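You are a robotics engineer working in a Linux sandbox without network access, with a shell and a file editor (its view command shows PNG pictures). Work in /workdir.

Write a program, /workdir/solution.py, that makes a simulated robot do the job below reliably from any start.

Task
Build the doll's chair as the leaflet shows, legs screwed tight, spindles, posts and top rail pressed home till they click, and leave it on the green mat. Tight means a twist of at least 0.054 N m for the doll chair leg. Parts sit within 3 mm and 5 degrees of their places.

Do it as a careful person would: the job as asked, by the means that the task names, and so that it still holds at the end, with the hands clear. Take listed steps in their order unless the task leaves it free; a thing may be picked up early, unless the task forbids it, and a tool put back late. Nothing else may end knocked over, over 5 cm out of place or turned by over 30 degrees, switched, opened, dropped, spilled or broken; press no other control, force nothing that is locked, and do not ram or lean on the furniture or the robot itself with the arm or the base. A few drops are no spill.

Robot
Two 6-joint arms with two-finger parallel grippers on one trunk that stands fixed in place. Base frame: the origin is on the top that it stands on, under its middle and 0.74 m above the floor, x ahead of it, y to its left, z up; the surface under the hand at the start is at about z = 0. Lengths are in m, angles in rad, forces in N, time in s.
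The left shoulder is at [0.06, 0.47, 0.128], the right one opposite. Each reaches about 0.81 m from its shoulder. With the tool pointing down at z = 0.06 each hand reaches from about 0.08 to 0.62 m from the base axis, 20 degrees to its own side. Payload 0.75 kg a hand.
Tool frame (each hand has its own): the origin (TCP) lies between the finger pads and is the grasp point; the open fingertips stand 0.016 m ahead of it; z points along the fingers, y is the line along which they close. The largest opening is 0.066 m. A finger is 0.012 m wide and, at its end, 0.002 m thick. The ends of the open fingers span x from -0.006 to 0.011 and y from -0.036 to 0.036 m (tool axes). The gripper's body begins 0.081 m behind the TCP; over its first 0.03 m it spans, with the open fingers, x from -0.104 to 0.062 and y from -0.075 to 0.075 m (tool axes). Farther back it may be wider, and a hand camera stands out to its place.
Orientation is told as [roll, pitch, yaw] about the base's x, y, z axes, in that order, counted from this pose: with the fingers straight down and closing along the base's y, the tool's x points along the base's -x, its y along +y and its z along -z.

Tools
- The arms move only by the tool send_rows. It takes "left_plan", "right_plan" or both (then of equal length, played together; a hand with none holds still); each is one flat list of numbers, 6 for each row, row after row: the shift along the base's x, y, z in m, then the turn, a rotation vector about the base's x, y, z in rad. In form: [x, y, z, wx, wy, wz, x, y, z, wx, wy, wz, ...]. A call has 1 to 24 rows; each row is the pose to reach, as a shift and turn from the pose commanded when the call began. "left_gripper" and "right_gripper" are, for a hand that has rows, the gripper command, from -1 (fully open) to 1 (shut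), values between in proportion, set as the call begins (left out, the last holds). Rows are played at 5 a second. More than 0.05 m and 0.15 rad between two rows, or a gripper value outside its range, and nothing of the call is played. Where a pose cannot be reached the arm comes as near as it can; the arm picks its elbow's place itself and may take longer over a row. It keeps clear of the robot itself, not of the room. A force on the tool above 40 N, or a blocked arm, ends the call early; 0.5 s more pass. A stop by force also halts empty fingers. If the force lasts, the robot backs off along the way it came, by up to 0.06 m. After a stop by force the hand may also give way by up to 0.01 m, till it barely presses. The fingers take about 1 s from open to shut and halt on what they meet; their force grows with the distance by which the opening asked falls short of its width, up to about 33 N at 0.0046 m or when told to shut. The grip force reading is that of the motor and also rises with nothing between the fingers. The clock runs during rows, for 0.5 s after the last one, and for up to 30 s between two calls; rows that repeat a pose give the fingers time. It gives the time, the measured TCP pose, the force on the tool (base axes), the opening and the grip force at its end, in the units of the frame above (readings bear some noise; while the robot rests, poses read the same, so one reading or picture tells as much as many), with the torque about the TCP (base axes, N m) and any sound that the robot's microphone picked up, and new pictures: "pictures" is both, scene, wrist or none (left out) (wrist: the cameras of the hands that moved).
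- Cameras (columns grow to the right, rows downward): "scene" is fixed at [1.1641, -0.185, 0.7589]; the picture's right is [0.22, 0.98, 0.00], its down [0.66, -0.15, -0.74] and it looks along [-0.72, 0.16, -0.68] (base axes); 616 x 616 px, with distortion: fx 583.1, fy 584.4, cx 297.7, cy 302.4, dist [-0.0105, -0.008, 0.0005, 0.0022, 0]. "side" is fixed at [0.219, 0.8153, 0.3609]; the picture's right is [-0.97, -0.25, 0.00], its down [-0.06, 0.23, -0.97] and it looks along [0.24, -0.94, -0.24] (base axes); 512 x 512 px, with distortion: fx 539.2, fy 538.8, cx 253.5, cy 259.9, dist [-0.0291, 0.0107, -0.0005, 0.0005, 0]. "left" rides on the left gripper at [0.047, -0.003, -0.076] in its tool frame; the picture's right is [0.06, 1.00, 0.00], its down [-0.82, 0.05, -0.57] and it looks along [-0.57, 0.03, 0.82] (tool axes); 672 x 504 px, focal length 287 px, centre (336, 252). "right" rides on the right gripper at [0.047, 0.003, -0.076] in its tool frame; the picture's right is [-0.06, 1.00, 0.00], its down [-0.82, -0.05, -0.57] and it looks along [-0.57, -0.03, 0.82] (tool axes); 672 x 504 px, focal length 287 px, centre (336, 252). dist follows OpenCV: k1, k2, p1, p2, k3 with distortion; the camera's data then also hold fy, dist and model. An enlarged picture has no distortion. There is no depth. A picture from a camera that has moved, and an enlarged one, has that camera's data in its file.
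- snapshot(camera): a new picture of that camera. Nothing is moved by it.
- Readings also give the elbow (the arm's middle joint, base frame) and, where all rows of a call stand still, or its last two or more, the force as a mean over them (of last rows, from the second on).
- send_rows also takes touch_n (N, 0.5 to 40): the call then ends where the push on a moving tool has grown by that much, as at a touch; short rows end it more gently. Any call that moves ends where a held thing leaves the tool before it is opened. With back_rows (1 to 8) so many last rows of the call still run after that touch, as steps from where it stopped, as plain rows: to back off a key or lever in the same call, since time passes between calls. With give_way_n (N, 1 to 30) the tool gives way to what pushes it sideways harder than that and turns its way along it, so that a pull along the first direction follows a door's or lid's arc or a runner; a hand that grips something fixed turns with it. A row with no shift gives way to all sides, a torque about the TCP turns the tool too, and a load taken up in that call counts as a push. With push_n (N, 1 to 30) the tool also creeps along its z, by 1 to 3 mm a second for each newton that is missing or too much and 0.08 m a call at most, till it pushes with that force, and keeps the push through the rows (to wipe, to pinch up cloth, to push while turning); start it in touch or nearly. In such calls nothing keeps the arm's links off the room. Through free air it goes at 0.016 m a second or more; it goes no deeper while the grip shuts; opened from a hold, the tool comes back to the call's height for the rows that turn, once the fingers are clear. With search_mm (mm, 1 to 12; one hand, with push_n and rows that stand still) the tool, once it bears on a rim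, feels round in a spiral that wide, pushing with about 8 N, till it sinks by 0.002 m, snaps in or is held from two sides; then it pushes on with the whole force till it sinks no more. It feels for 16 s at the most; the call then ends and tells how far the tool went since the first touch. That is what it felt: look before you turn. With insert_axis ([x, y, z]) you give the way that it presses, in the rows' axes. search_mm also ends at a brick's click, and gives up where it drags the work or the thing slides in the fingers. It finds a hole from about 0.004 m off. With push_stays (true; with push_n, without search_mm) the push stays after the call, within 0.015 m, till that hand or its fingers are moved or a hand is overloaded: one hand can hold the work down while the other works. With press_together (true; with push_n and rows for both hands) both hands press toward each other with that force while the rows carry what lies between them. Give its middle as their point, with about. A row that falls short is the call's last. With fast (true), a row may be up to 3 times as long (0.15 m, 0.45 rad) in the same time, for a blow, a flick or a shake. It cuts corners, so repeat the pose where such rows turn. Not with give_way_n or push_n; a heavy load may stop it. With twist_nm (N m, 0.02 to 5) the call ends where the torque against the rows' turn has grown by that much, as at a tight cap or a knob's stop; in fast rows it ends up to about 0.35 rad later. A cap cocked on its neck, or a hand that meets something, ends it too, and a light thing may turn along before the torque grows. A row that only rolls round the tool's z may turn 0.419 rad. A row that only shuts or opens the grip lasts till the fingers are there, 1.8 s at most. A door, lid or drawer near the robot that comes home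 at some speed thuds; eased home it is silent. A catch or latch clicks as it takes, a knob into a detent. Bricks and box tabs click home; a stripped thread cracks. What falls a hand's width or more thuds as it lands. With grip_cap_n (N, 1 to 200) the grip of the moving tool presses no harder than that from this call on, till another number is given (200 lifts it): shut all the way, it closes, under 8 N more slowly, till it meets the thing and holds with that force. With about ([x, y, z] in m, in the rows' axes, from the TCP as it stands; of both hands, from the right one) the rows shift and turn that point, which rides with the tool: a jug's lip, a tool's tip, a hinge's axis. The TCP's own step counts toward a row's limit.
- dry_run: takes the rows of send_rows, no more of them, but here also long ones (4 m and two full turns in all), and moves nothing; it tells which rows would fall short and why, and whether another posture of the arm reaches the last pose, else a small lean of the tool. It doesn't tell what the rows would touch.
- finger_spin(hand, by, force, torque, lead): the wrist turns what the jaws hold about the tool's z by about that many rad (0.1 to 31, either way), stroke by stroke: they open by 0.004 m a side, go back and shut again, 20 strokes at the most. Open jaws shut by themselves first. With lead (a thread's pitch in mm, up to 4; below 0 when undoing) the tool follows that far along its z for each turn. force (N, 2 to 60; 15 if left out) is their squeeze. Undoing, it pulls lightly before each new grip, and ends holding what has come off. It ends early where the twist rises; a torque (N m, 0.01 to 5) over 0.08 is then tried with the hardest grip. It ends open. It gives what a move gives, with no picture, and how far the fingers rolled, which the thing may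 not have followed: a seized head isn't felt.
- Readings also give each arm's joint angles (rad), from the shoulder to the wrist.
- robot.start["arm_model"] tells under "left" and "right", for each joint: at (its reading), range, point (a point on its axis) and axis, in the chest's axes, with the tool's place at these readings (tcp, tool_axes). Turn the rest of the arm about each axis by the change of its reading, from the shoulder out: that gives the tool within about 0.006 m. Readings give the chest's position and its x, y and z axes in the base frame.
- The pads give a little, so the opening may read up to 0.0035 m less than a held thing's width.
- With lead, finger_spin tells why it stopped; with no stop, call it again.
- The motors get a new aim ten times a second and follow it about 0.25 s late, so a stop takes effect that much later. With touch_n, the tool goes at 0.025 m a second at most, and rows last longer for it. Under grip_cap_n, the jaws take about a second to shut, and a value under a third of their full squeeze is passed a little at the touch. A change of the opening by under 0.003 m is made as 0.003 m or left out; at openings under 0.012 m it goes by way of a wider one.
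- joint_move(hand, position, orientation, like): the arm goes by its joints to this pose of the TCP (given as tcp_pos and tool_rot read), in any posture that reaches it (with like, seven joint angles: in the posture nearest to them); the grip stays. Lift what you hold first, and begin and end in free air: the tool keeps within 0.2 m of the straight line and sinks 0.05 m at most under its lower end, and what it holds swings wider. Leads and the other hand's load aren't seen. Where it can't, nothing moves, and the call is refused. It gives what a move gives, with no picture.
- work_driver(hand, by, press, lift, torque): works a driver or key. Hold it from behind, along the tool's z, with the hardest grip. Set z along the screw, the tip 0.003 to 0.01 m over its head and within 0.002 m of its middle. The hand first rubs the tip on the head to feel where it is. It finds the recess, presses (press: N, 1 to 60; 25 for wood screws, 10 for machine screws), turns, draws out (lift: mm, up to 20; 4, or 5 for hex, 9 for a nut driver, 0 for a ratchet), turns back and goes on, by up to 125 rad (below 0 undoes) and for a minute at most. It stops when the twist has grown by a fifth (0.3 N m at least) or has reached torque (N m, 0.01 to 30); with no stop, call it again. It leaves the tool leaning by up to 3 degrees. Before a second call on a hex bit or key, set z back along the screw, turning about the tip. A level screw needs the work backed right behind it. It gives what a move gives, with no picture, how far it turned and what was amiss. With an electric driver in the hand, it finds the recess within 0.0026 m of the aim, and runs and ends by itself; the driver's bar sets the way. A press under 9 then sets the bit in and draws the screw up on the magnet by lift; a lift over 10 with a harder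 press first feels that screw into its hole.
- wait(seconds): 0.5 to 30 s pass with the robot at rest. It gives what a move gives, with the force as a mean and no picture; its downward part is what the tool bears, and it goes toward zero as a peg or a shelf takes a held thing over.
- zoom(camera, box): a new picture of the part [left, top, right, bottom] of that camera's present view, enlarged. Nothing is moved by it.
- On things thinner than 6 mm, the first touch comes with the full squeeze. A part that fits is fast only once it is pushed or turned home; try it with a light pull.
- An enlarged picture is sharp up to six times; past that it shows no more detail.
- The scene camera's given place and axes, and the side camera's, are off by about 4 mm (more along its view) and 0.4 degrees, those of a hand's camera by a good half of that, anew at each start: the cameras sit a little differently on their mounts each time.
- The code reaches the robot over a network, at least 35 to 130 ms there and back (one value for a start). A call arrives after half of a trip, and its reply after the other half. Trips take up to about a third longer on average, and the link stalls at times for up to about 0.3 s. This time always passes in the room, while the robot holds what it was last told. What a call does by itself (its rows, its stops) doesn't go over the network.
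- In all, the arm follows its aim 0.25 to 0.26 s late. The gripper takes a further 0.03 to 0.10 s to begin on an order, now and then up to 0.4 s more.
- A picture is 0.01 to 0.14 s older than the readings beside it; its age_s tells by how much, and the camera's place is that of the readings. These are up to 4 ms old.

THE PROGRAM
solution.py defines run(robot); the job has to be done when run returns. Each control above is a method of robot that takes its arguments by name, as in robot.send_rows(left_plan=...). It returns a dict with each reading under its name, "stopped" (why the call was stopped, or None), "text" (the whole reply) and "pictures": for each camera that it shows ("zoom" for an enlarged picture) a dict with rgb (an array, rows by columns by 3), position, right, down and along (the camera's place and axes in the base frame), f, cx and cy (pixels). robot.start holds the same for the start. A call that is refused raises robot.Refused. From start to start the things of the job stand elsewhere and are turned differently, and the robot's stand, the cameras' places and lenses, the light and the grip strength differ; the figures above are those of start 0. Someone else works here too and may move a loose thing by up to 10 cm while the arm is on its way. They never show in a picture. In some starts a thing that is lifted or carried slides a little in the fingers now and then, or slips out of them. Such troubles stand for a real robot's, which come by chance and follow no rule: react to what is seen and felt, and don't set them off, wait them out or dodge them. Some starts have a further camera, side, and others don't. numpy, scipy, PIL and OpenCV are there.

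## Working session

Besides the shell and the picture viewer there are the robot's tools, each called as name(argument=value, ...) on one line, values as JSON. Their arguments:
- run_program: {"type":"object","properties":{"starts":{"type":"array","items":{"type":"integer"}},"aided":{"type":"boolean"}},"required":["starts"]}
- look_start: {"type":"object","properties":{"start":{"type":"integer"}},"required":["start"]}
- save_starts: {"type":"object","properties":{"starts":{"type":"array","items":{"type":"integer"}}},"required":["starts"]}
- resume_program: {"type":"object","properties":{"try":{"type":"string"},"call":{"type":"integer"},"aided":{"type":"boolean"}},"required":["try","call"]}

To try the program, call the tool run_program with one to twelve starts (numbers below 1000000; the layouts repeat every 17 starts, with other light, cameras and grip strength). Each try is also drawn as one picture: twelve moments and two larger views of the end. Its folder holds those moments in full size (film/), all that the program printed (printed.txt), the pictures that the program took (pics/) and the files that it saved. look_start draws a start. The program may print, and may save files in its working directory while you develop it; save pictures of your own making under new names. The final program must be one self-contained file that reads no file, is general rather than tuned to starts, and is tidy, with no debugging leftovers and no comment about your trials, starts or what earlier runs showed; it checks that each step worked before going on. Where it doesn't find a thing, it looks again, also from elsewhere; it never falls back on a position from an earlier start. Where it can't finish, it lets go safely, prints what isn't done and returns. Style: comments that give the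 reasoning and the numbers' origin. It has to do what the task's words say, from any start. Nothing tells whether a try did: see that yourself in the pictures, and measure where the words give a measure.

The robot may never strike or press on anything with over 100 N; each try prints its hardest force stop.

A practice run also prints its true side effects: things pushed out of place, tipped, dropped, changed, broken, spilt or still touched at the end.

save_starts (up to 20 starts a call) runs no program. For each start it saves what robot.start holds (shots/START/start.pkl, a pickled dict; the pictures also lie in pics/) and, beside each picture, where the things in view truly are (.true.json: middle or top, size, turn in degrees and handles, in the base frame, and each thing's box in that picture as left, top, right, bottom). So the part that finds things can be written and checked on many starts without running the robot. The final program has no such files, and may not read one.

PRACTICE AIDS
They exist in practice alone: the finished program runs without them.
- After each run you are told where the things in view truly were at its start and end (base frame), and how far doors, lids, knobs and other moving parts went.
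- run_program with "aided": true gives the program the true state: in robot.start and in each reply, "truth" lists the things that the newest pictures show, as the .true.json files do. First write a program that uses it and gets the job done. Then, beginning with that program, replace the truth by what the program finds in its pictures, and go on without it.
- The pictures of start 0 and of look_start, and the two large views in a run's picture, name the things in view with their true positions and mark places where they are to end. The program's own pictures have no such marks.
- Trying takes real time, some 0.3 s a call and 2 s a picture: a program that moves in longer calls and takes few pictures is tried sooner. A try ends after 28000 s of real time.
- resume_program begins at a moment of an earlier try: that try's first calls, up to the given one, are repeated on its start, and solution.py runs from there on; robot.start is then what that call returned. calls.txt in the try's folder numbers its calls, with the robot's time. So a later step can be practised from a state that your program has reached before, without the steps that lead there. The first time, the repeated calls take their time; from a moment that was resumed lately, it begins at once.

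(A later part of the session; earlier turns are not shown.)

```bash
cd /workdir; cat src/g_survey.py src/i_cell.py src/i_find.py
```

```text
# ---------------------------------------------------------------- calibration

def upturned_seat(x, y, yaw):
    return pose([x, y, MAT_TOP + SEAT_SIZE[2] / 2], rot(EZ * yaw) @ FLIPPED)


def flat_place(T):
    return np.array([T[0, 3], T[1, 3], heading(T[:3, 0])])


def pair_up(expected, found, slip, tolerance):
    """Index pairs of expected and found points that agree after one common shift up to slip."""
    best = (0.0, np.zeros(0, int), np.zeros(0, int))
    for shift in (found[None] - expected[:, None]).reshape(-1, 3):
        gaps = np.linalg.norm((expected + shift)[:, None] - found, axis=2)
        near = np.flatnonzero(gaps.min(1) < tolerance)
        score = len(near) - gaps.min(1)[near].mean() / tolerance / 2 - norm(shift) / slip / 2
        if norm(shift) < slip and score > best[0]:
            best = (score, near, gaps.argmin(1)[near])
    return best[1:]


class Survey:
    """Fits the errors of both arms and all cameras to sightings of the seat's brass inserts."""

    def __init__(self, owners):
        self.owners, self.sightings, self.places = owners, [], []

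    def add(self, picture, points, pixels):
        """Points of the seat frame were seen at these pixels, with the seat at its latest place."""
        where = apply(upturned_seat(*self.places[-1]), points)
        # A pose reading errs by 0.15 mm and 0.5 mrad, for all points of a picture alike.
        noise = 0.15 ** 2 * np.eye(pixels.size)
        if picture.stance is not None:
            for step in np.diag([0.00015] * 3 + [0.0005] * 3):
                change = (picture.placed(stepped(picture.T, step)).project(where) - picture.project(where)).ravel()
                noise += np.outer(change, change)
        whiten = np.linalg.inv(np.linalg.cholesky(noise))
        self.sightings.append((picture, points, pixels, whiten, len(self.places) - 1))

    def misses(self):
        seats = [upturned_seat(*place) for place in self.places]
        return [whiten @ (p.placed(p.owner.camera(p.stance)).project(apply(seats[k], points)) - pixels).ravel()
                for p, points, pixels, whiten, k in self.sightings]

    def forget(self, first):
        """Drop the sightings from that one on, and what was learnt from them."""
        del self.sightings[first:]
        for owner in self.owners:
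            owner.correct(np.zeros(len(owner.SPREAD)))
        if self.sightings:
            self.solve(20)

    def solve(self, rounds):
        """Corrects the arms and cameras, and gives the seat's latest pose."""
        cuts = np.cumsum([len(owner.SPREAD) for owner in self.owners])

        def residuals(x):
            *errors, places = np.split(x, cuts)
            for owner, part in zip(self.owners, errors):
                owner.correct(part * owner.SPREAD)
            self.places = list(places.reshape(-1, 3) * 0.01)
            miss = np.concatenate(self.misses())
            return np.r_[miss / (1 + (miss / 3) ** 2) ** 0.25, x[:cuts[-1]]]

        x = np.concatenate([owner.errors / owner.SPREAD for owner in self.owners] + [np.ravel(self.places) / 0.01])
        residuals(least_squares(residuals, x, max_nfev=rounds, x_scale=100.0).x)
        return upturned_seat(*self.places[-1])


# ---------------------------------------------------------------- the work cell

PARKED = np.array([0, -0.3, 1.7, 0, 1.2, 0])  # high, and out of the scene camera's way
FIXTURES = [lambda p: p[..., 2], capsule((0, 0, 0), (0, 0, 1.1), 0.045)]  # the table and the trunk


class Cell:
    """The arms, the cameras and what is known about the things on the table."""

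    def __init__(self, robot):
        self.robot, self.parts = robot, []
        self.arms = self.left, self.right = Arm(self, "left"), Arm(self, "right")
        self.scene = FixedCamera(robot.start, "scene")
        self.draw = np.random.default_rng(1)
        self.seat, self.mat, self.leaflet = Seat(upturned_seat(0, 0, 0)), Mat(pose()), Leaflet(pose())
        self.clicks = 0

    def call(self, name, **arguments):
        try:
            reply = getattr(self.robot, name)(**arguments)
        except self.robot.Refused as refusal:
            raise Trouble(f"{name} was refused: {refusal}") from refusal
        for arm in self.arms:
            arm.read(reply)
        self.clicks += any(sound in str(reply.get("heard")) for sound in ("snap", "click"))
        return reply

    def other(self, arm):
        return self.left if arm is self.right else self.right

    def things(self, arm, but=()):
        """What the arm must keep off, apart from the other arm."""
        unknown = [] if self.leaflet in self.parts else [block(pose([0.55, 0, 0]), [0.76, 1.2, 0.54])]
        return FIXTURES + unknown + [part.obstacle() for part in self.parts
                                     if not (part.rides_with(arm) or part in but or part.lost)]

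    def obstacles(self, arm):
        return self.things(arm) + [balls(self.other(arm).balls())]

    def load(self, arm):
        return next((part for part in self.parts if part.parent is arm), None)

    def floor(self, point):
        """Height of the mat or the tray's floor under a point, else of the table."""
        return max([part.floor for part in self.parts if isinstance(part, (Mat, Tray))
                    and np.all(np.abs(apply(inv(part.T), point)[:2]) < part.half)], default=0.0)

    def blockers(self, but=()):
        """Balls of all that may hide the parts named from a camera."""
        arms = [np.column_stack(arm.body(arm.q, np.vstack([PALM, finger_balls(arm.opening)]))) for arm in self.arms]
        return np.vstack(arms + [part.balls() for part in self.parts if part not in but and not part.lost])

    def look(self, owner, points=None, margin=0.01):
        """A new picture, enlarged on the points if there are any."""
        if points is None:
            return Picture(self.call("snapshot", camera=owner.name)["pictures"][owner.name], owner)
        view, points = owner.lens.placed(owner.camera()), np.reshape(points, (-1, 3))
        pixels = view.project(points)
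        low, high = np.clip([pixels.min(0), pixels.max(0)], 0, view.size)
        share = np.max((high - low + 2 * margin / abs(view.pixel(points.mean(0)))) / view.size)
        span = view.size * np.clip(share, 1 / 6, 0.95)  # sharp up to six times
        corner = np.clip((low + high - span) / 2, 0, view.size - span)
        box = [int(round(v)) for v in (*corner, *(corner + span))]
        return Picture(self.call("zoom", camera=owner.name, box=box)["pictures"]["zoom"], owner)

    def travel(self, arm, q, margin=0.03, **options):
        if q is None:
            raise Trouble(f"the {arm.name} arm cannot reach that far")
        arm.follow(arm.spaced(arm.route(arm.q, q, self.obstacles(arm), margin)), **options)

    def park(self, arm):
        self.travel(arm, PARKED)

    def viewpoints(self, arm, points, ranges, dips, count, obstacles):
        """Random free postures whose camera has the points in its picture, clear of its own fingers,
        from a range of distances and of angles below the level."""
        middle, hand, found = points.mean(0), arm.hand_balls, []
        fingers = finger_balls(arm.opening) + [0, 0, 0, 0.003]
        for _ in range(60 * count):
            axes = tool_axes(heading(middle - arm.shoulder) + self.draw.uniform(-1.2, 1.2),
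                             self.draw.uniform(max(1.1 - dips[1], 0), 1.7 - dips[0]), self.draw.uniform(-3, 3))
            sight = axes @ unit([self.draw.uniform(-0.6, -0.15), self.draw.uniform(-0.25, 0.25), 1])
            T = pose(middle - sight * self.draw.uniform(*ranges) - axes @ arm.mount[:3, 3], axes)
            q = arm.posture(T) if dips[0] < np.arcsin(-sight[2]) < dips[1] else None
            if q is None or q[4] < 0.35 or abs(q[3]) > 1.6:
                continue
            view = arm.lens.placed(T @ arm.mount)
            if (view.inside(view.project(points), 20).all() and in_sight(arm.mount[:3, 3], apply(inv(T), points), fingers).all()
                    and arm.clearance(q, obstacles, hand) > 0.04):
                found.append(q)
                if len(found) == count:
                    break
        return found

    def watch(self, arm, points, but, busy, row=np.zeros(3)):
        """Bring the arm's camera to where it sees the points past all but the parts named, and is clear
        of the balls busy. Best is a near view at a right angle to the scene camera's, and to the direction
        in which things stand in a row."""
        middle, obstacles = points.mean(0), self.obstacles(arm) + [balls(busy)]
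        worker = self.other(arm)
        blockers = np.vstack([busy[:len(worker.body(worker.q, PALM)[1])]] + [part.balls() for part in self.parts if part not in but])
        across = unit(middle - self.scene.camera()[:3, 3])

        def worth(q):
            eye = arm.camera(q)[:3, 3]
            return (3 * in_sight(eye, points, blockers + [0, 0, 0, 0.003]).mean() - abs(unit(middle - eye) @ across)
                    - 4 * abs(unit(middle - eye) @ row) - 2 * norm(middle - eye) - 0.12 * norm(q - arm.q))

        choice = self.viewpoints(arm, points, (0.2, 0.38), (0.2, 0.9), 40, obstacles)
        if not choice:
            raise Trouble(f"the {arm.name} camera finds no view")
        self.travel(arm, max(choice, key=worth))

    def shape_of(self, parts):
        """The solids of some parts in the first one's frame. The tip of a fitted rod is left out, and so is
        a tray: its pale rim hardly shows on the table, but its rods do."""
        return [(apply(inv(parts[0].T) @ part.T, corners), tone) for part in parts if not isinstance(part, Tray)
                for corners, tone in part.shape[:2 if isinstance(part, Rod) and part.parent is self.seat else None]]

    def fit(self, parts, T, free, pictures):
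        """The pose near T of the first of the parts, with the others riding on it, and its quality."""
        blockers = self.blockers(parts)
        for picture in pictures:
            picture.blockers = blockers
        if len(parts) == 1 and isinstance(parts[0], Rod):  # a turn about its own axis does not show
            free = free - np.outer(np.r_[0, 0, 0, T[:3, 2]], T[:3, 2] @ free[3:])
        shape = self.shape_of(parts)
        found = fit_shape(shape, T, free, pictures)
        others = [fit_shape(shape, found[0] @ slide, free, pictures) for slide in parts[0].slides]
        return max([found] + others, key=lambda fit: fit[1].mean() + 0.015 * (fit is found))

    @property
    def work(self):
        """The seat and all that has been fitted to it."""
        return [self.seat] + [part for part in self.parts if part.parent is self.seat]

    def look_at_work(self):
        """Pictures of the work from the scene camera and from the hands that have it in view."""
        corners = np.vstack([part.corners() for part in self.work])
        arms = [arm for arm in self.arms if arm.lens.inside(arm.lens.placed(arm.camera()).project(corners)).mean() > 0.5]
        pictures = [self.look(owner, corners, 0.03) for owner in [self.scene] + arms]
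        self.keep("work", pictures, self.work)
        return pictures

    def place_work(self, pictures, about=None):
        """Find the work's place on the table anew by its outline, and finer by its open holes. It may
        have swung round a point."""
        seat, best = self.seat, (0.0,)
        for spread, swing in [(0.003, 0), (0.008, 0)] + [(0.008, a) for a in (0.2, -0.2, 0.4, -0.4, 0.6, 0.8)]:
            T = turned(seat.T, EZ * swing, seat.T[:3, 3] if about is None else about)
            T, quality = self.fit(self.work, T, sliding(T, spread, 10 * spread), pictures)
            best = max(best, (quality.mean(), T), key=lambda b: b[0])
            if best[0] > 0.5:
                break
        self.note("work", mm(difference(best[-1], seat.T)), round(best[0], 2), swing)
        if best[0] < 0.38:
            return False
        T = best[1]
        if abs(T[2, 2]) < 0.9:
            seat.T = T
            return True
        marks, radius = (HOLES, HOLE_RADIUS) if T[2, 2] > 0 else (INSERTS, INSERT_RADIUS)
        marks, slopes, misses = apply(T, marks), [np.eye(3) * [0.2, 0.2, 0.02]], [np.zeros(3)]
        for picture in pictures:
            weight = 1 / np.hypot(1, picture.pixel(marks[0]) / 0.0004)
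            for disc in find_discs(picture, pose(marks.mean(0)), 0.1, radius):
                mark = min(marks, key=lambda m: norm(m - disc))
                if norm(mark - disc) < 0.003:
                    slopes.append(weight * np.c_[np.eye(2), np.cross(EZ, mark - T[:3, 3])[:2]])
                    misses.append(weight * (disc - mark)[:2])
        x, y, yaw = np.linalg.lstsq(np.vstack(slopes), np.concatenate(misses), rcond=None)[0]
        self.note("discs", len(slopes) - 1, mm([x, y, yaw]))
        seat.T = stepped(T, np.array([x, y, 0, 0, 0, yaw]))
        return True

    def place_held(self, arm, part, pictures, spread=1.0):
        """Find how a part sits in the fingers: it can slide along the pads and swing about their normal."""
        x, y, z = arm.T[:3, :3].T * spread
        T, quality = self.fit([part], part.T, freedoms(part.T, [x * 0.003, y * 0.001 / spread, z * 0.003],
                                              [x * 0.015, y * 0.06, z * 0.015], arm.T[:3, 3]), pictures)
        self.note("held", mm(difference(T, part.T)), quality.round(2))
        if np.sum(quality > 0.3) < 2:
            return False
        part.T = T
        return True


# ---------------------------------------------------------------- finding things

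WORKSPACE = np.array([0.42, -0.08, 0]), 0.48  # middle and radius of what the hands can reach together


class Finder(Cell):
    """Finds the kit, calibrates the arms on it and keeps track of what has moved."""

    def glimpses(self, middle, reach):
        """Pictures of a patch of the table: the scene camera's, then the hands' from several places."""
        patch = middle + ring(reach + 0.05, 0, 8)
        yield self.look(self.scene, np.vstack([patch, patch + EZ * 0.1]) if reach < 0.3 else None)
        for arm in 2 * sorted(self.arms, key=lambda arm: norm(middle - arm.shoulder)):
            views = self.viewpoints(arm, middle[None], (0.3, 0.5), (0.8, 1.6), 4, self.obstacles(arm))
            if views and self.load(arm) is None:
                self.travel(arm, min(views, key=lambda q: norm(q - arm.q)))
                yield self.look(arm)
                self.park(arm)

    def corners_at(self, parts, T):
        return apply(T, np.vstack([corners for corners, _ in self.shape_of(parts)]))

    def share_in_view(self, parts, T, picture):
        corners = self.corners_at(parts, T)
        return np.mean(in_sight(picture.eye, corners, self.blockers(parts)) & picture.inside(picture.project(corners)))

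    def match(self, parts, T, picture, spread):
        """Whether an enlarged picture shows a part, with those that ride on it, about at T. If it does,
        that is its place from now on."""
        first, picture = parts[0], picture.tinted(parts[0].tint)
        T, quality = self.fit(parts, T, sliding(T, spread, 0.03), [picture])
        if quality[0] < 0.55 and isinstance(first, (Rod, Rail)) and first.parent is None:  # an end may lie on a rim
            tipped = self.fit(parts, T, freedoms(T, np.diag([spread, spread, 0.003]), np.eye(3) * 0.12), [picture])
            T, quality = tipped if tipped[1][0] > 0.6 else (T, quality)
        self.note("match", first.name, picture.owner.name, mm(difference(T, first.T)), quality.round(2))
        if quality[0] > first.clear:
            first.T, first.lost = T, False
        return quality[0] > first.clear

    def seek(self, parts, middle, reach, step, rests=None):
        """Find a part, with those that ride on it, within reach of a point, trying places a step apart."""
        first, middle = parts[0], middle * [1, 1, 0]
        for picture in self.glimpses(middle, reach):
            picture, fits = picture.tinted(first.tint), []
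            picture.blockers = self.blockers(parts + [self.leaflet])
            for T in search(picture, self.shape_of(parts), rests or first.rests, middle, reach, step):
                ray, rise = picture.eye - T[:3, 3], 0 if isinstance(first, (Mat, Tray, Leaflet)) else self.floor(T[:3, 3])
                T = shifted(T, ray * rise / ray[2])
                if self.share_in_view(parts, T, picture) > 0.55:
                    fits.append(self.fit(parts, T, sliding(T, step, 0.06), [picture]))
            for T, _ in sorted(fits, key=lambda fit: -fit[1][0])[:3]:
                self.note("seek", first.name, picture.owner.name, mm(flat_place(T)), _.round(2))
                if self.match(parts, T, self.look(picture.owner, self.corners_at(parts, T), 0.03), 0.006):
                    self.keep("seek", [picture], parts)
                    self.parts += [part for part in parts if part not in self.parts]
                    return
        raise Trouble(f"the {first.name} is not to be seen")

    def confirm(self, parts, picture=None, spread=0.008):
        """Whether a part, with those that ride on it, is still about where it was, as far as the scene
        camera can tell. Corrects its place."""
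        T = parts[0].T
        picture = picture or self.look(self.scene, self.corners_at(parts, T), 0.03)
        return self.share_in_view(parts, T, picture) < 0.3 or self.match(parts, T, picture, spread)

    def locate(self, parts, rests=None):
        """Find a part where it was, else as far around as it may have been moved, else anywhere."""
        first = parts[0]
        if first.lost or not self.confirm(parts):
            try:
                self.seek(parts, first.corners().mean(0), 0.15, 0.006, rests)
            except Trouble:
                self.seek(parts, *WORKSPACE, 0.008, rests)

    def find_kit(self):
        self.parts = []
        self.seek([self.leaflet], *WORKSPACE, 0.016)
        self.seek([self.mat], *WORKSPACE, 0.012)
        self.seek([self.seat], self.mat.T[:3, 3], 0.15, 0.008)
        self.tray = LegTray(pose())
        for tray in (self.tray, UprightTray(pose())):
            rods = [kind(pose(place)) for kind, place in tray.slots]
            for rod in rods:
                rod.attach(tray)
            self.seek([tray] + rods, *WORKSPACE, 0.012)
        rail, rack = Rail(pose()), np.mean([place for _, place in LegTray.slots], axis=0)
        self.seek([rail], apply(self.tray.T, rack), 0.3, 0.008)
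        # The legs look the same both ways round; the tray's free half is where the rail lies.
        if apply(inv(self.tray.T), rail.T[:3, 3])[1] < rack[1]:
            self.tray.T = turned(self.tray.T, EZ * np.pi, apply(self.tray.T, rack))
            self.seek([rail], rail.T[:3, 3], 0.04, 0.006)
        rail.attach(self.tray)

    def check_tray(self, tray):
        """See that what should be on a tray is there, and find what has gone."""
        picture = self.look(self.scene, np.vstack([tray.corners(), tray.corners() + EZ * 0.12]), 0.02)
        contents = [part for part in self.parts if part.parent is tray]
        rods = [part for part in contents if isinstance(part, Rod)]
        if len(rods) > 2:
            self.match([tray] + rods, tray.T, picture, 0.008)
        for part in contents:
            if not self.confirm([part], picture, 0.003):
                part.attach(None)
                self.locate([part])

    def take_stock(self):
        """Look at all that is not in a hand or part of the work."""
        for part in sorted(self.parts, key=lambda part: part.lost):
            if isinstance(part, Tray):
                self.check_tray(part)
            elif part.parent is None and part is not self.seat:
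                self.locate([part])

    def sight_inserts(self, owner, margin):
        """A close picture of the seat's inserts, which of them it shows, and where they seem to be."""
        inserts = apply(self.seat.T, INSERTS)
        picture = self.look(owner, inserts, margin)
        found = find_discs(picture, pose(inserts.mean(0)), 0.14, INSERT_RADIUS)
        mine, theirs = pair_up(inserts, found, 0.045, 0.015)
        return picture, INSERTS[mine], picture.project(found[theirs])

    def calibrate(self, arm, survey, count=10):
        """Look at the inserts from postures that differ as much as they can. Tells whether that worked
        and the seat lay still meanwhile."""
        self.locate([self.seat])
        fixed, marks, pixels = self.sight_inserts(self.scene, 0.03)
        choice = self.viewpoints(arm, apply(self.seat.T, INSERTS), (0.2, 0.36), (0.55, 1.6), 80, self.obstacles(arm))
        if len(marks) < 3 or not choice:
            return False
        survey.places.append(flat_place(self.seat.T))
        survey.add(fixed, marks, pixels)
        chosen = [min(choice, key=lambda q: abs(q[5]) + abs(q[3]))]
        while len(chosen) < count:
            chosen.append(max(choice, key=lambda q: min(norm((q - c) * [3, 3, 2, 1.5, 1.5, 0.5]) for c in chosen)))
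        seen = 0
        for q in sorted(chosen, key=lambda q: q[5]):
            self.travel(arm, q, 0.04)
            sighting = self.sight_inserts(arm, 0.025 if seen else 0.05)
            if len(sighting[1]) >= 3:
                seen += 1
                survey.add(*sighting)
                if seen in (1, 3):
                    self.seat.T = survey.solve(6)
        self.park(arm)
        self.seat.T = survey.solve(20)
        fixed, marks, pixels = self.sight_inserts(self.scene, 0.03)
        marks = apply(self.seat.T, marks)
        self.note("calibrated", arm.name, seen, [round(float(np.sqrt(np.mean(m ** 2))), 1) for m in survey.misses()])
        return seen > count / 2 and len(marks) >= 3 and np.abs(fixed.at_height(pixels, marks[0, 2]) - marks).max() < 0.001

    def calibrate_arms(self):
        survey = Survey([*self.arms, self.scene])
        for arm in self.arms:
            for _ in range(3):
                sound = len(survey.sightings)
                if self.calibrate(arm, survey):
                    break
                survey.forget(sound)
            else:
                raise Trouble(f"the {arm.name} camera does not see the seat's inserts")
```

```bash
cd /workdir; cat src/j_skills.py src/j_work.py
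```

```text
# ---------------------------------------------------------------- handling

BACK = pose([0, 0, -0.05])  # a grip is approached and left along the fingers
HOVER = 0.035
FLANK = np.array([0.0115, 0, 0.002])  # on the lower side of the shut fingers, which is level at a tilt of 1.3


def spin(angle):
    return pose(axes=rot(EZ * angle))


def rod_grip(height, tilt, depth=0.0):
    """Tool pose in a rod's frame; the rod passes at that height, depth ahead of the TCP."""
    axes = tool_axes(0, tilt)
    return pose(EZ * height - axes[:, 2] * depth, axes)


def shallow_grips(kind, height, tilts):
    """Grips with the fingertips' lowest corner level with the side of a rod, to take it when it lies."""
    return [(rod_grip(height, tilt, FINGERTIP - (0.9 * kind.girth - 0.007 * np.cos(tilt)) / np.sin(tilt)) @ spin(roll), 0.3 + 0.2 * tilt)
            for tilt in tilts for roll in (0, np.pi)]


class Hands(Finder):
    """Skills that need one arm to work and the other to watch or hold."""

    def best_spin(self, arm, part, T, grip, obstacles, play, drop=0.0):
        """Rating and tool pose of the best way to have a grip on a part at T, with that play of the fingers.
        To let go of a rod, the fingertips may keep it from the table by a drop."""
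        options = [T @ spin(angle) @ grip for angle in part.spins]
        lying = abs(T[2, 2]) < 0.5  # then the fingertips have to come down on the table
        if lying:
            options = [G for G in options if G[2, 3] + FINGERTIP * G[2, 2] > T[2, 3] - part.girth - 0.001 - drop]
        rated = [(arm.rate([G @ BACK, shifted(G, EZ * (0.007 + drop) * lying), shifted(G, EZ * HOVER)], obstacles, part.width + play), G)
                 for G in options]
        return max(rated, key=lambda r: r[0], default=(-9.0, None))

    def plan_grip(self, arm, parts, goal, grips):
        """Rating, part and tool pose of the best way to take one of some like parts so that it can be put
        at the goal. Grips are tool poses in the part's frame, each with its merit."""
        best = (0.0, None, None)
        for grip, merit in sorted(grips, key=lambda g: -g[1]):
            if merit <= best[0]:
                break
            place, _ = self.best_spin(arm, parts[0], goal, grip, self.things(arm, parts[:1]), 0.004)
            for part in parts:
                if place * merit > best[0]:
                    pick, G = self.best_spin(arm, part, part.T, grip, self.things(arm, [part]), 0.02)
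                    best = max(best, (min(pick, place) * merit, part, G), key=lambda b: b[0])
        return best

    def approach(self, arm, T, opening, margin=0.02):
        """Bring the empty hand to a pose, with its fingers that far open."""
        self.put_aside(arm)
        self.travel(arm, arm.posture(T), margin, **arm.jaws(opening))

    def pick(self, arm, part, G, force):
        """Take a part in the tool pose G, after a last look from close by."""
        grip, ray = inv(part.T) @ G, unit(part.T[:3, 3] - self.scene.camera()[:3, 3])
        self.approach(arm, G @ BACK, part.width + 0.02, 0.03)
        pictures = [self.look(owner, part.corners(), 0.025) for owner in (arm, self.scene)]
        # A part that is astray may lie on something: one camera could not tell that from lying farther off.
        tip, depths = (0.005, [0]) if isinstance(part.parent, Tray) else (0.06, [0, 0.015, -0.015, -0.035])
        free = freedoms(part.T, np.diag([0.006, 0.006, 0.001 + 0.08 * tip]), np.diag([tip, tip, 0.05]))
        T, quality = max((self.fit([part], shifted(part.T, ray * depth), free, pictures) for depth in depths), key=lambda fit: fit[1].mean())
        self.note("pick", part.name, mm(difference(T, part.T)), quality.round(2))
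        self.keep("pick", pictures, [part], T)
        if quality.mean() < 0.42:
            raise Trouble(f"the {part.name} is not where it was")
        moved, part.T = difference(T, part.T), T
        if norm(moved[:3]) > 0.018 or norm(moved[3:]) > 0.2:
            raise Trouble(f"the {part.name} needs another grip")
        arm.glide(T @ grip, 0.008)
        arm.settle(T @ grip, tolerance=0.001, tries=4)
        arm.take(part, force)
        part.attach(arm)
        arm.glide(shifted(arm.T, EZ * HOVER), 0.006)

    def carried_to(self, arm, part, T):
        """The tool pose that puts a held part at T with the least turn."""
        now = part.T
        turn = between(now[:3, 2], T[:3, 2]) if isinstance(part, Rod) else difference(T, now)[3:]
        return shifted(turned(arm.T, turn, now[:3, 3]), T[:3, 3] - now[:3, 3])

    def bring(self, arm, part, T):
        """The posture that holds a part just above a pose."""
        rating, G = self.best_spin(arm, part, T, inv(part.local), self.things(arm), 0.004, 0.008)
        if rating <= 0:
            raise Trouble(f"no room for the hand with the {part.name}")
        return arm.posture(shifted(G, EZ * HOVER))

    def offer(self, arm, part, mouth):
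        """Hold a part over its place (mouth: its pose in the seat's frame as it first touches) and
        measure both with the scene camera and the other hand's."""
        T = self.seat.T @ mouth
        q = self.bring(arm, part, T)
        points = np.vstack([T[:3, 3], apply(self.seat.T, mouth[:3, 3] * [1, 1, 0.1]), apply(shifted(T, EZ * HOVER), part.beads[::3, :3])])
        self.watch(self.other(arm), points, [part, self.seat], arm.balls(q))
        self.travel(arm, q)
        arm.settle(arm.forward(q), tolerance=0.002, tries=2)
        self.inspect(arm, part)

    def lay(self, arm, part, T):
        """Put a held part down."""
        self.travel(arm, self.bring(arm, part, T), 0.02)
        self.place_held(arm, part, [self.look(owner, part.corners()) for owner in (self.scene, arm)])
        G = self.carried_to(arm, part, T)
        arm.glide(shifted(G, EZ * 0.008))
        arm.settle(shifted(G, EZ * 0.005), tolerance=0.002, tries=2)
        arm.glide(shifted(G, -EZ * 0.002), 0.002, free=False)
        part.parent, part.local = None, T
        self.release(arm, 0.02)
        self.park(arm)
        self.locate([part])

    def put_aside(self, arm):
        """Lay down what a hand holds, if anything."""
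        part, best = self.load(arm), (0.0, None)
        if part is None:
            return
        for T in itertools.islice(self.free_places(arm, part), 200):
            best = max(best, (self.best_spin(arm, part, T, inv(part.local), self.things(arm), 0.02, 0.008)[0], T), key=lambda b: b[0])
            if best[0] > 0.7:
                break
        if best[1] is None:
            raise Trouble(f"no place to lay the {part.name} down")
        self.lay(arm, part, best[1])

    def inspect(self, arm, part):
        both = np.vstack([part.corners(), self.seat.corners()])
        pictures = [self.look(owner, both) for owner in (self.scene, self.other(arm))]
        if not self.place_work(pictures):
            raise Trouble("the seat is not where it was")
        pictures.append(self.look(arm, part.corners()))
        found = any(self.place_held(arm, part, pictures, spread) for spread in (1, 4))
        self.keep("inspect", pictures, [part] + self.work)
        if not found:
            raise Trouble(f"the {part.name} is not in the fingers")

    def enter(self, arm, rod, mouth, depth):
        """Lower a held rod until its tip has sunk that far into its hole."""
        for _ in range(3):
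            T = self.seat.T @ mouth
            G, tip = self.carried_to(arm, rod, T), rod.local[:3, 3]
            arm.glide(shifted(G, EZ * 0.008))
            arm.settle(shifted(G, EZ * 0.008), tip, 0.001, 3)
            arm.settle(shifted(G, EZ * 0.003), tip)
            self.note("above", mm(rod.T[:3, 3] - T[:3, 3]))
            arm.glide(shifted(G, -EZ * (depth + 0.003)), 0.002, free=False)
            if T[2, 3] - rod.T[2, 3] < depth - 0.001:
                self.push(arm, shifted(G, -EZ * depth), rod.T[:3, 3], 9)
            sunk = T[2, 3] - rod.T[2, 3]
            self.note("enter", mm(sunk), mm(rod.T[:3, 3] - T[:3, 3]))
            if sunk > depth - 0.002:
                self.inspect(arm, rod)
                off = apply(inv(self.seat.T @ mouth), rod.T[:3, 3])
                self.note("entered", mm(off))
                if norm(off[:2]) < (0.005 if depth else 0.003) and off[2] < 0.0024 - depth:
                    return
            arm.glide(shifted(G, EZ * 0.02))
            self.inspect(arm, rod)
        raise Trouble(f"the {rod.name} does not go into its hole")

    def release(self, arm, play, back=BACK):
        """Open the fingers by some play and draw them off."""
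        arm.grip(arm.opening + play)
        arm.glide(arm.T @ back, 0.007)

    def plan_hold(self, arm, spots, busy):
        """Rating, spot and tool pose of the best way to press on the seat with the fingertips, at one of
        some spots with their merit, keeping clear of the balls busy."""
        obstacles, best = self.things(arm, [self.seat]) + [balls(busy)], (0.0, None, None)
        for spot, merit in sorted(spots, key=lambda s: -s[1]):
            for aside in (0, 0.3, -0.3, 0.6, -0.6, 0.9, -0.9):
                for tilt, roll in itertools.product((0.4, 0.6, 0.8, 1.0), (0, np.pi)):
                    worth = merit * (1 - 0.1 * abs(aside))
                    axes = tool_axes(heading(spot - arm.shoulder) + aside, tilt, roll)
                    G = pose(spot - axes @ [-0.006 if roll else 0.008, 0, FINGERTIP], axes)  # the tip's lowest corner
                    if worth > best[0]:
                        best = max(best, (worth * arm.rate([shifted(G, EZ * 0.03), G], obstacles, 0.014), spot, G), key=lambda b: b[0])
        return best

    def hold_down(self, arm, spots, busy, force):
        _, spot, G = self.plan_hold(arm, spots, busy)
        if G is None:
            raise Trouble("no room to hold the seat")
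        self.note("hold", round(_, 2), mm(spot))
        self.approach(arm, shifted(G, EZ * 0.03), 0.014)
        arm.glide(shifted(G, EZ * 0.008))
        arm.settle(shifted(G, EZ * 0.004), tolerance=0.002, tries=3)
        arm.glide(G, 0.002, free=False)
        arm.command([arm.aim + share * arm.lean(spot, -EZ * force) for share in (0.3, 0.6, 1)])
        self.note("held down", mm(difference(arm.T, G)[:3]))
        if arm.T[2, 3] < G[2, 3] - 0.005:
            raise Trouble("the fingertips missed the seat")

    def let_up(self, arm):
        arm.glide(shifted(arm.T, EZ * 0.03), 0.008)

    def push(self, arm, G, point, most):
        """Push down on a point with a force that grows up to the most, or till something clicks, and keep
        the hand from drifting aside from G."""
        q, trim, clicks = arm.inverse(G, arm.q), np.zeros(6), self.clicks
        rest = q - arm.lag(q, arm.way)
        for force in np.arange(3, most + 1, 3):
            arm.command([rest + trim + arm.lean(point, -EZ * force)])
            miss = difference(G, arm.T)
            self.note("push", force, mm(miss), arm.force)
            # At a reading of 40 N the robot would stop by itself and lose its aim.
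            if self.clicks > clicks or miss[2] > 0.012 or norm(arm.force) > 33:
                break
            trim += 0.6 * np.linalg.solve(arm.jacobian(arm.q, arm.T[:3, 3]), miss * [1, 1, 0, 1, 1, 1])
        arm.command([rest + share * (arm.aim - rest) for share in (0.66, 0.33, 0)])
        arm.relax()

    def press_top(self, arm, part, top):
        """Press on a point of a part with the flank of the shut fingers; a grip slides on it at 22 N. Tells
        whether it clicked."""
        obstacles, options = self.things(arm, [part]), []
        for tilt, angle in itertools.product((1.2, 1.3), ROUND):
            axes = tool_axes(heading(arm.T[:3, 2]) + angle, tilt)
            G = pose(top - axes @ FLANK, axes)
            rating = min(arm.rate([shifted(G, EZ * 0.02), G], obstacles, 0.0), 0.5) * (1 - 0.2 * abs(wrap(angle)))
            options.append((rating, G))
        rating, G = max(options, key=lambda option: option[0])
        if rating <= 0:
            raise Trouble(f"no room to press the {part.name}")
        self.approach(arm, shifted(G, EZ * 0.015), 0, 0.01)
        arm.settle(shifted(G, EZ * 0.004), FLANK, 0.001, 4)
        arm.glide(G, 0.002, free=False)
        clicks = self.clicks
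        self.push(arm, G, top, 48)
        self.note("pressed", round(rating, 2), self.clicks - clicks, self.true(part))
        arm.glide(shifted(G, EZ * 0.02))
        return self.clicks > clicks

    def loose(self, kind, arm):
        """Parts of a kind that are not fitted yet, the nearest to the arm first."""
        found = [part for part in self.parts if isinstance(part, kind) and part.parent is not self.seat]
        return sorted(found, key=lambda part: norm(part.T[:3, 3] - arm.shoulder))

    def free_places(self, arm, part):
        """Random poses in which a part can lie on a tray or on the table, among the other things and in
        the scene camera's sight."""
        trays = [tray for tray in self.parts if isinstance(tray, Tray)]
        known = np.vstack([thing.corners() for thing in trays + [self.mat, self.leaflet]])
        hull, things = cv2.convexHull(np.float32(known[:, :2])), self.things(arm, [part])
        work, view = np.vstack([fitted.balls() for fitted in self.work]), self.scene.lens
        for _ in range(6000):
            T = pose(arm.shoulder * [1, 1, 0] + self.draw.uniform(0.3, 0.6) * level(self.draw.uniform(-1.5, 1.5)))
            T = shifted(T @ spin(self.draw.uniform(0, 2 * np.pi)) @ part.rests[-1], EZ * self.floor(T[:3, 3]))
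            points = part.balls(T)[:, :3] + EZ * 0.005  # raised clear of what it lies on
            if (all(cv2.pointPolygonTest(hull, point[:2].tolist(), False) > 0 for point in points[[0, -1]])
                    and min(thing.obstacle()(points).min() for thing in (self.mat, self.leaflet)) > 0.04
                    and min((distance(points) - part.beads[:, 3]).min() for distance in things) > 0.003
                    and in_sight(view.eye, points, work).all() and view.inside(view.project(points)).all()):
                yield T

    def plan_restage(self, carrier, arm, part, goal, grips, least):
        """Rating, place and first grip of a way to lay a part down from where it can be taken to its goal."""
        now, best = part.T, (least, None, None)
        ahead = [(grip, merit) for grip, merit in grips if self.best_spin(arm, part, goal, grip, self.things(arm, [part]), 0.004)[0] > 0.1]
        for count, T in enumerate(itertools.islice(self.free_places(carrier, part), 300)):
            part.T = T
            second = self.plan_grip(arm, [part], goal, ahead)[0]
            part.T = now
            if second > best[0]:
                first, _, G = self.plan_grip(carrier, [part], T, grips)
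                best = max(best, (min(first, second), T, G), key=lambda b: b[0])
            if best[0] > 0.7 - count / 400:
                break
        return best

    def fetch(self, arm, kind, goal, grips, force):
        """Get a part of a kind into the fingers, in a grip with which it can be put at the goal."""
        held = self.load(arm)
        if isinstance(held, kind) and self.best_spin(arm, held, goal, inv(held.local), self.things(arm), 0.004)[0] > 0.1:
            return held
        for hand in self.arms:
            self.put_aside(hand)
        for tray in {part.parent for part in self.loose(kind, arm)} - {None}:
            self.check_tray(tray)
        rating, part, G = self.plan_grip(arm, self.loose(kind, arm), goal, grips)
        if rating < 0.15:
            stray = self.loose(kind, arm)[0]
            for carrier in (arm, self.other(arm)):
                _, T, first = self.plan_restage(carrier, arm, stray, goal, grips, 2 * rating)
                self.note("restage", carrier.name, round(rating, 2), round(_, 2), T is not None and mm(flat_place(T)))
                if T is not None:
                    self.pick(carrier, stray, first, force)
                    self.lay(carrier, stray, T)
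                    rating, part, G = self.plan_grip(arm, [stray], goal, grips)
                    break
        if G is None:
            raise Trouble(f"no grip on the {kind.name}")
        self.note("fetch", kind.name, round(rating, 2))
        self.pick(arm, part, G, force)
        return part


# ---------------------------------------------------------------- moving the work

LEG_GRIP = 0.106  # above the stud's tip
STOOL_HEIGHT = SEAT_SIZE[2] + Leg.length - Leg.shank
WIDE_BACK = pose([0, 0, -0.07])
Move = collections.namedtuple("Move", "rating arm grip part path")  # the grip is a tool pose in the seat's frame


class Mover(Hands):
    """Carries the seat with all that is fitted to it. It is lifted: sliding it round takes more twist
    than a grip on a leg can give."""

    def leg_grips(self):
        """The fingers close along the line to the seat's middle, so that its weight bears on the pads and
        not on their friction."""
        return [(leg.local @ spin(heading(inv(leg.local)[:3, 3]) + angle) @ rod_grip(LEG_GRIP, tilt), leg, 1 - abs(tilt))
                for tilt in (0, 0.3, -0.3) for leg in self.work if isinstance(leg, Leg) for angle in (np.pi / 2, -np.pi / 2)]

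    def edge_grips(self):
        """The fingers lie 45 mm deep on the seat's faces, half way between two legs."""
        grips, seat = [], block(np.eye(4), SEAT_SIZE)
        for side, slant, face in itertools.product(range(4), np.radians(np.arange(-40, 41, 10)), (EZ, -EZ)):
            out = level(side * np.pi / 2 + slant)
            grip = pose(level(side * np.pi / 2) * SEAT_SIZE / 2 - 0.03 * out, np.c_[np.cross(out, face), face, -out])
            if np.min(seat(apply(grip, PALM[:, :3])) - PALM[:, 3]) > 0.005:
                grips.append((grip, self.seat, 1 - 0.2 * abs(slant)))
        return grips

    def hops(self, goal, around):
        """Paths of the seat, 25 mm clear of the mat, to over a goal, each with a rating of its room."""
        start, back = self.seat.T, inv(self.seat.T)
        load = np.vstack([part.balls(back @ part.T) for part in self.work])
        step = difference(goal, start)
        for whole_turn in (0, 2 * np.pi)[:1 + (norm(step[3:]) > 2.5)]:
            path, room = [], 1.0
            for share in np.linspace(0, 1, 13):
                T = stepped(start, share * (step - whole_turn * np.r_[0, 0, 0, unit(step[3:])]))
                path.append(shifted(T, EZ * max(MAT_TOP + 0.025 - np.min(apply(T, load[:, :3])[:, 2] - load[:, 3]), 0)))
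                room = min(room, *((distance(apply(path[-1], load[:, :3])) - load[:, 3]).min() / 0.02 for distance in around))
            yield path + [goal], room

    def plan_move(self, arms, grips, goals, least=0.0):
        """The best way to bring the seat to one of the goals (poses with their merit), or None."""
        best, hops = None, {}
        for arm in arms:
            around = self.things(arm, self.work)
            for grip, part, firm in grips:
                G, opening = self.seat.T @ grip, part.width + 0.028
                first = arm.rate([G @ WIDE_BACK, G], self.things(arm, [part]), opening)
                for index, (goal, worth) in sorted(enumerate(goals), key=lambda g: -g[1][1]):
                    merit = firm * worth
                    if first * merit <= least:
                        break
                    ends = min(first, arm.rate([goal @ grip, goal @ grip @ WIDE_BACK], around, opening))
                    if ends * merit <= least:
                        continue
                    hops[index] = hops.get(index) or list(self.hops(goal, around))
                    for path, room in hops[index]:
                        rating = merit * min(ends, room, arm.rate([G] + [T @ grip for T in path], around, part.width))
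                        if rating > least:
                            least, best = rating, Move(rating, arm, grip, part, path)
        return best

    def stand_by(self, move):
        """Bring the other arm to watch while one makes a move."""
        back = inv(self.seat.T)
        work = [part.balls(T @ back @ part.T) for part in self.work for T in move.path]
        hand = [move.arm.balls(move.arm.posture(T @ move.grip)) for T in move.path[::-1] + [self.seat.T]]
        self.watch(self.other(move.arm), apply(move.path[-1], INSERTS), self.work, np.vstack(hand + work))

    def place_aloft(self):
        """Find how the work hangs in the hand that holds it."""
        seat, pictures = self.seat, self.look_at_work()
        for spread in (1, 3):
            T, quality = self.fit(self.work, seat.T, spread * freedoms(seat.T, np.eye(3) * 0.005, np.eye(3) * 0.04), pictures)
            self.note("aloft", mm(difference(T, seat.T)), quality.round(2))
            if quality.mean() > 0.42:
                seat.T = T
                self.keep("aloft", pictures, self.work)
                return
        raise Trouble("the work does not hang as it should")

    def take_work(self, move):
        arm, seat = move.arm, self.seat
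        self.approach(arm, seat.T @ move.grip @ WIDE_BACK, move.part.width + 0.028)
        if seat.parent is not None:
            self.place_aloft()
        elif not self.place_work(self.look_at_work()):
            raise Trouble("the seat is not where it was")
        arm.glide(seat.T @ move.grip, 0.008)
        arm.settle(seat.T @ move.grip, tolerance=0.001, tries=4)
        arm.take(move.part, 200)
        self.note("taken", arm.opening, mm(difference(arm.T, seat.T @ move.grip)))
        seat.attach(arm)

    def leave_work(self, move):
        move.arm.bias = move.arm.unloaded  # what it has learnt since is the sag under the load
        move.arm.relax()
        self.release(move.arm, 0.028, WIDE_BACK)

    def carry_work(self, move):
        arm, grip = move.arm, inv(self.seat.local)
        arm.glide(move.path[0] @ grip, 0.004)
        arm.glide([T @ grip for T in move.path[1:-1]], 0.012)
        self.note("carried", arm.opening, mm(difference(arm.T, move.path[-2] @ grip)), mm(self.seat.T[:3, 3]), self.true(self.seat))
        if not arm.holds():
            raise Trouble("the work slipped out of the fingers")

    def set_down(self, move):
        arm, seat = move.arm, self.seat
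        self.place_aloft()
        arm.glide(shifted(move.path[-1] @ inv(seat.local), -EZ * 0.002), 0.003, free=False)
        seat.parent, seat.local = None, move.path[-1]
        self.leave_work(move)
        if not self.place_work(self.look_at_work(), arm.T[:3, 3]):
            raise Trouble("the seat is not where it should be")

    def move_work(self, arms, grips, goals):
        move = self.plan_move(arms, grips, goals)
        if move is None:
            raise Trouble("no way to move the work")
        self.stand_by(move)
        self.take_work(move)
        self.carry_work(move)
        self.set_down(move)
```

```bash
cd /workdir; sed -n 1,260p src/k_job.py
```

```text
# ---------------------------------------------------------------- the legs

LEG_GRIPS = [(rod_grip(height, tilt, depth), merit - 0.1 * tilt) for tilt in np.arange(0.4, 1.35, 0.15)
             for height, depth, merit in ((0.114, 0.002, 1), (0.122, 0.007, 0.7))]  # the second reaches farther
LEG_GRIPS += shallow_grips(Leg, 0.1, (0.7, 0.85, 1.0, 1.15, 1.3, 1.45))
THUMB_SPOTS = np.array([(x, y, -11) for y, row in ((-55, (0, 28, -28)), (55, (0, 22, -22)), (0, (66, -66, 0)), (-15, (66, -66)))
                        for x in row]) / 1000  # on the seat's underside, clear of the legs


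def leg_place(insert, depth):
    """Pose of a leg in the seat's frame with its stud that deep in an insert."""
    return pose(insert + EZ * depth, FLIPPED)


class LegFitter(Mover):
    """Screws the legs into the upturned seat and stands the stool up."""

    def vacant(self, place):
        """Whether an insert or hole of the seat has no part in it."""
        return all(norm(part.local[:3, 3] - place) > 0.015 for part in self.work[1:])

    def over_leg(self, arm, T):
        """Tool pose for a grip from straight above on a leg at T, the wrist rolled back."""
        return pose(apply(T, EZ * LEG_GRIP), tool_axes(heading(T[:3, 3] - arm.shoulder), roll=-2.4))

    def fit_leg(self):
        arm, free = self.right, [insert for insert in INSERTS if self.vacant(insert)]
        if self.load(arm) is None:
            self.make_way_for_legs(free)
        insert = max(free, key=lambda insert: self.ease(self.seat.T, insert))
        mouth = leg_place(insert, 0)
        leg = self.fetch(arm, Leg, self.seat.T @ mouth, LEG_GRIPS, 25)
        self.offer(arm, leg, mouth)
        self.enter(arm, leg, mouth, 0.004)  # the stud drops that far before its thread bites
        leg.parent, leg.local, leg.home = self.seat, leg_place(insert, 0.004), leg_place(insert, leg.shank)
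        self.release(arm, 0.016)

    def make_way_for_legs(self, free):
        """Bring the farthest leg, and one of the free inserts, within the right hand's reach."""
        arm = self.right
        far, leaflet = self.loose(Leg, arm)[-1], [self.leaflet.obstacle()]
        if not self.tray.drawn and far.parent is self.tray and all(
                self.best_spin(arm, far, far.T, grip, leaflet, 0.014)[0] * merit < 0.3 for grip, merit in LEG_GRIPS):
            self.draw_tray()

        def best(T):
            return max(self.ease(T, insert) for insert in free)
        for _ in range(3):
            if len(free) < 4 and best(self.seat.T) < 0.6:
                self.turn_seat(best)

    def screw(self, leg):
        arm, helper = self.right, self.left
        G = self.over_leg(arm, leg.T)
        self.approach(arm, shifted(G, EZ * 0.05), 0.036)
        q = arm.inverse(G, arm.q)
        sweep = np.vstack([arm.balls(np.r_[q[:5], roll]) for roll in np.linspace(-2.9, 2.9, 14)])
        spots = [(spot, min(norm(spot - leg.T[:3, 3]) / 0.1, 1)) for spot in apply(self.seat.T, THUMB_SPOTS)]
        self.hold_down(helper, spots, sweep, 10)
        pictures = [self.look(owner, self.seat.corners(), 0.03) for owner in (self.scene, arm)]
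        self.place_work(pictures)
        self.keep("screw", pictures, self.work)
        G = self.over_leg(arm, leg.T)
        arm.glide(G, 0.008)
        self.wind(arm, G[:3, 3])
        self.note("wound", mm(difference(arm.T, G)[:3]), self.true(leg))
        leg.local, leg.fast = leg.home, True
        arm.grip(0.034)
        self.let_up(helper)
        arm.glide(arm.T @ BACK, 0.01)

    def wind(self, arm, spot):
        """Turn a leg in, with the TCP at that spot, until it resists. Held with 18 N it slips at about
        0.2 N m, which is well over what is asked and spares the thread. The seat shifts a little as the
        leg turns; shut fingers tell where it is along one line, so each grip is at right angles to the
        last."""
        def felt():
            return spot + arm.T[:3, 1] * ((arm.T[:3, 3] - spot) @ arm.T[:3, 1])

        resisted = False
        for _ in range(12):
            arm.settle(pose(spot, rot(between(arm.T[:3, 2], -EZ)) @ arm.T[:3, :3]), tolerance=0.001, tries=4)
            arm.relax()
            arm.grip(0, 18, 6)
            width, spot = arm.opening, felt()
            if abs(width - Leg.width) > 0.005:
                raise Trouble("the leg is not between the fingers")
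            if resisted:
                twists = []
                for _ in range(4):
                    arm.roll(0.035)
                    twists.append(-arm.twist)
                self.note("prove", np.round(twists, 2), arm.opening)
                if np.mean(twists[1:]) > 0.12:  # the joint's own friction reads as 0.03 N m
                    return
            resisted = False
            log = []  #dev
            while not resisted and arm.aim[5] < 2.3:
                arm.roll(0.39)
                resisted = -arm.twist > 0.11 or arm.opening < width - 0.0015
                log.append(-arm.twist)  #dev
            spot = felt()
            self.note("wind", np.round(log, 2), width, arm.opening, mm(arm.T[:3, 3]), mm(spot))
            arm.grip(0.034, rows=3)
            arm.roll(-np.pi * next(half for half in (1.5, 0.5, -0.5) if arm.aim[5] - half * np.pi > -2.85))
        raise Trouble("the leg does not get tight")

    def draw_tray(self):
        """The leaflet stands under the right upper arm, which comes down on it when it stretches for the
        farthest leg. So the tray is taken by its rim and drawn 3 cm nearer, well within what may be."""
        arm, tray, options = self.right, self.tray, []
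        pull = -0.034 * level(heading(tray.T[:3, 3] - arm.shoulder))
        rim = tray.half - tray.width / 2
        spots = [(x, rim[1], 0) for x in np.arange(0.03, 0.1, 0.01)] + [(rim[0], y, np.pi / 2) for y in np.arange(0.075, 0.12, 0.01)]
        for x, y, angle in spots:
            for half_turn in (0, np.pi):
                G = tray.T @ pose([x, y, tray.floor + 0.003 + FINGERTIP], tool_axes(angle + half_turn))
                lever = abs(np.cross(G[:3, 3] - tray.T[:3, 3], unit(pull))[2])  # would swing the tray
                rating = min(arm.rate([G @ BACK, G], self.things(arm, [tray]), 0.026),
                             arm.rate([G, shifted(G, pull)], [self.leaflet.obstacle()], 0.026))
                options.append((rating * (1 - 6 * lever), G))
        rating, G = max(options, key=lambda option: option[0])
        self.note("tray", round(rating, 2), mm(apply(inv(tray.T), G[:3, 3])))
        if rating <= 0:
            raise Trouble("no grip on the tray")
        self.approach(arm, G @ BACK, 0.026)
        arm.glide(shifted(G, EZ * 0.012))
        arm.settle(shifted(G, EZ * 0.006), tolerance=0.002, tries=3)
        arm.glide(shifted(G, -EZ * 0.005), 0.002, free=False)  # till a fingertip rests on the tray's floor
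        arm.take(tray, 20)
        self.note("rim", arm.opening, mm(difference(arm.T, G)[:3]))
        before, tray.drawn = arm.T[:3, 3], True
        arm.glide(shifted(G, pull), 0.003, free=False)
        tray.T = shifted(tray.T, (arm.T[:3, 3] - before) * [1, 1, 0])
        self.note("drawn", mm(arm.T[:3, 3] - before), self.true(tray))
        self.release(arm, 0.012)

    def ease(self, T, insert):
        """From 1 down to 0 as an insert of a seat at T turns away from the right shoulder. Farther round,
        a hand that points straight down cannot reach it, or the left hand finds no room beside it."""
        off = heading(T[:3, :3] @ insert) - heading(self.right.shoulder - T[:3, 3]) - 0.1
        return float(np.clip(1 - (wrap(off) / 1.15) ** 2, 0.01, 1))

    def turn_seat(self, merit):
        """Turn the upturned seat to a pose of greater merit."""
        self.locate([self.mat])
        poses = [(upturned_seat(*self.mat.T[:2, 3], heading(self.seat.T[:3, 0]) + turn), turn) for turn in wrap(ROUND)]
        self.move_work([self.right], self.leg_grips(), [(T, merit(T) * (1 - 0.03 * abs(turn))) for T, turn in poses])

    def standing(self):
        """Poses in which the chair may stand, with their merit. The left hand reaches all the holes only
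        if the back faces it and is as near as the mat allows."""
        towards = heading(self.left.shoulder - self.mat.T[:3, 3])
        place = np.r_[self.mat.T[:2, 3], MAT_TOP + STOOL_HEIGHT - SEAT_SIZE[2] / 2] + 0.025 * level(towards)
        return [(pose(place, rot(EZ * (towards - np.pi / 2 + off))), 1 - 2 * abs(off)) for off in (0, 0.13, -0.13)]

    def plan_rolls(self):
        """Poses in which the right hand can hold the upturned stool out, each with the left hand's move
        from there to a standing pose; the best last."""
        seat, now, rolls = self.seat, self.seat.T, []
        nearer = -level(heading(self.mat.T[:3, 3] - self.right.shoulder))
        for yaw, shift, height in itertools.product(ROUND, (0.06, 0.02), (0.13, 0.1)):
            seat.T = T = shifted(upturned_seat(*self.mat.T[:2, 3], yaw), nearer * shift + EZ * height)
            least = 0.7 * max([roll.rating for _, roll in rolls], default=0)
            if self.plan_move([self.right], self.leg_grips(), [(T, 1)], 0.4):
                roll = self.plan_move([self.left], self.edge_grips(), self.standing(), least)
                rolls += [(T, roll)] if roll else []
        seat.T = now
        return sorted(rolls, key=lambda r: r[1].rating)

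    def stand_up(self):
        """No one grip can turn the stool over, as the hand would end inside the table. So the right hand
        holds it up by a leg, and the left takes it by the seat's edge and rolls it over."""
        self.locate([self.mat])
        rolls = self.plan_rolls()
        for _ in range(3 if rolls else 0):
            wanted, top = rolls[-1]
            lifts = ((self.plan_move([self.right], self.leg_grips(), [(T, 1)], 0.3), roll)
                     for T, roll in rolls[::-1] if roll.rating > 0.7 * top.rating)
            lift, roll = next((pair for pair in lifts if pair[0]), (None, None))
            self.note("flip", round(top.rating, 2), lift and (round(lift.rating, 2), round(roll.rating, 2)))
            if lift:
                break
            self.turn_seat(lambda T: 0.51 + 0.49 * T[:3, 0] @ wanted[:3, 0])
        else:
            raise Trouble("no way to turn the stool over")
        self.stand_by(lift)
        self.take_work(lift)
        self.carry_work(lift)
        self.take_work(roll)
        self.leave_work(lift)
        self.park(self.right)
        self.carry_work(roll)
        self.set_down(roll)


# ---------------------------------------------------------------- the back

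def rail_grip(angle, tilt, roll):
    """Tool pose in the rail's frame, leaning along it. The part of the fingers that lies on the rail has
    its middle at that angle of the arc."""
    return pose(on_arc(angle) + level(-angle) * 0.012 * tilt ** 3 + EZ * 0.013, tool_axes(-angle, tilt, roll))


RAIL_GRIPS = [(rail_grip(angle, tilt, roll), 1 - abs(angle) - 0.3 * abs(tilt))
              for angle in (0, -0.2, 0.2) for tilt in np.arange(-0.75, 0.8, 0.15) for roll in (0, np.pi)]
UPRIGHT_GRIPS = [(rod_grip(0.104, tilt, 0.005), 0.9 + 0.07 * tilt) for tilt in (1.45, 1.3, 1.15, 1.0)]
UPRIGHT_GRIPS += shallow_grips(Spindle, 0.1, (1.3, 1.45, 1.6))
TIP_GRIPS = [rod_grip(0.111, tilt, 0.011) for tilt in (0.8, 1.0, 1.2, 1.4)]
UPRIGHTS = [(Spindle, hole) for hole in HOLES[1:6]] + [(Post, hole) for hole in HOLES[[0, 6]]]  # in the leaflet's order
FRONT_SPOTS = np.array([(x, y, 0.011) for x in (-0.04, 0, 0.04) for y in (-0.04, -0.02)])
STARTED = 0.005                                          # an upright stands in its hole this far above home
RAIL_HOME = pose(HOLES[3] + EZ * (0.106 + Rail.height / 2))


class BackFitter(LegFitter):
    """Presses the spindles, the posts and the top rail home."""

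    def steady(self, arm, busy):
        """Hold the seat's front down: the holes lie behind the rear legs, so a push on them tips the chair."""
        spots = [(apply(self.seat.T, spot), 1 - 4 * norm(spot[:2] - [0, -0.04])) for spot in FRONT_SPOTS]
        self.hold_down(arm, spots, busy, 8)

    def fit_upright(self, kind, hole):
        arm, mouth, started = self.left, pose(hole), pose(hole + EZ * (STARTED - kind.shank))
        rod = self.fetch(arm, kind, self.seat.T @ started, UPRIGHT_GRIPS, 200)
        self.offer(arm, rod, mouth)
        self.enter(arm, rod, mouth, 0.0)
        self.steady(self.right, arm.balls())
        G, clicks = self.carried_to(arm, rod, self.seat.T @ started), self.clicks
        rod.parent, rod.local, rod.home = self.seat, started, shifted(started, -EZ * STARTED)
        self.push(arm, G, G[:3, 3], 12)
        self.release(arm, 0.005, inv(arm.T) @ shifted(arm.T, EZ * 0.045))
        clicked = self.clicks > clicks or self.press_top(arm, rod, rod.ends[1])
        self.let_up(self.right)
        self.judge(rod, clicked)

    def press_again(self, part):
        self.inspect_back([part])
        if isinstance(part, Rail):
            return self.press_rail(part)
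        self.steady(self.right, self.left.balls())
        clicked = self.press_top(self.left, part, part.ends[1])
        self.let_up(self.right)
        self.judge(part, clicked)

    def judge(self, part, clicked):
        """A click between two calls goes unheard. Then a part that has borne the full push must be seen
        at its home height."""
        if clicked:
            part.local = part.home
        else:
            self.inspect_back([part])
            if part.local[2, 3] > part.home[2, 3] + 0.0012:
                raise Trouble(f"the {part.name} does not click home")
        part.fast = True

    def inspect_back(self, parts):
```

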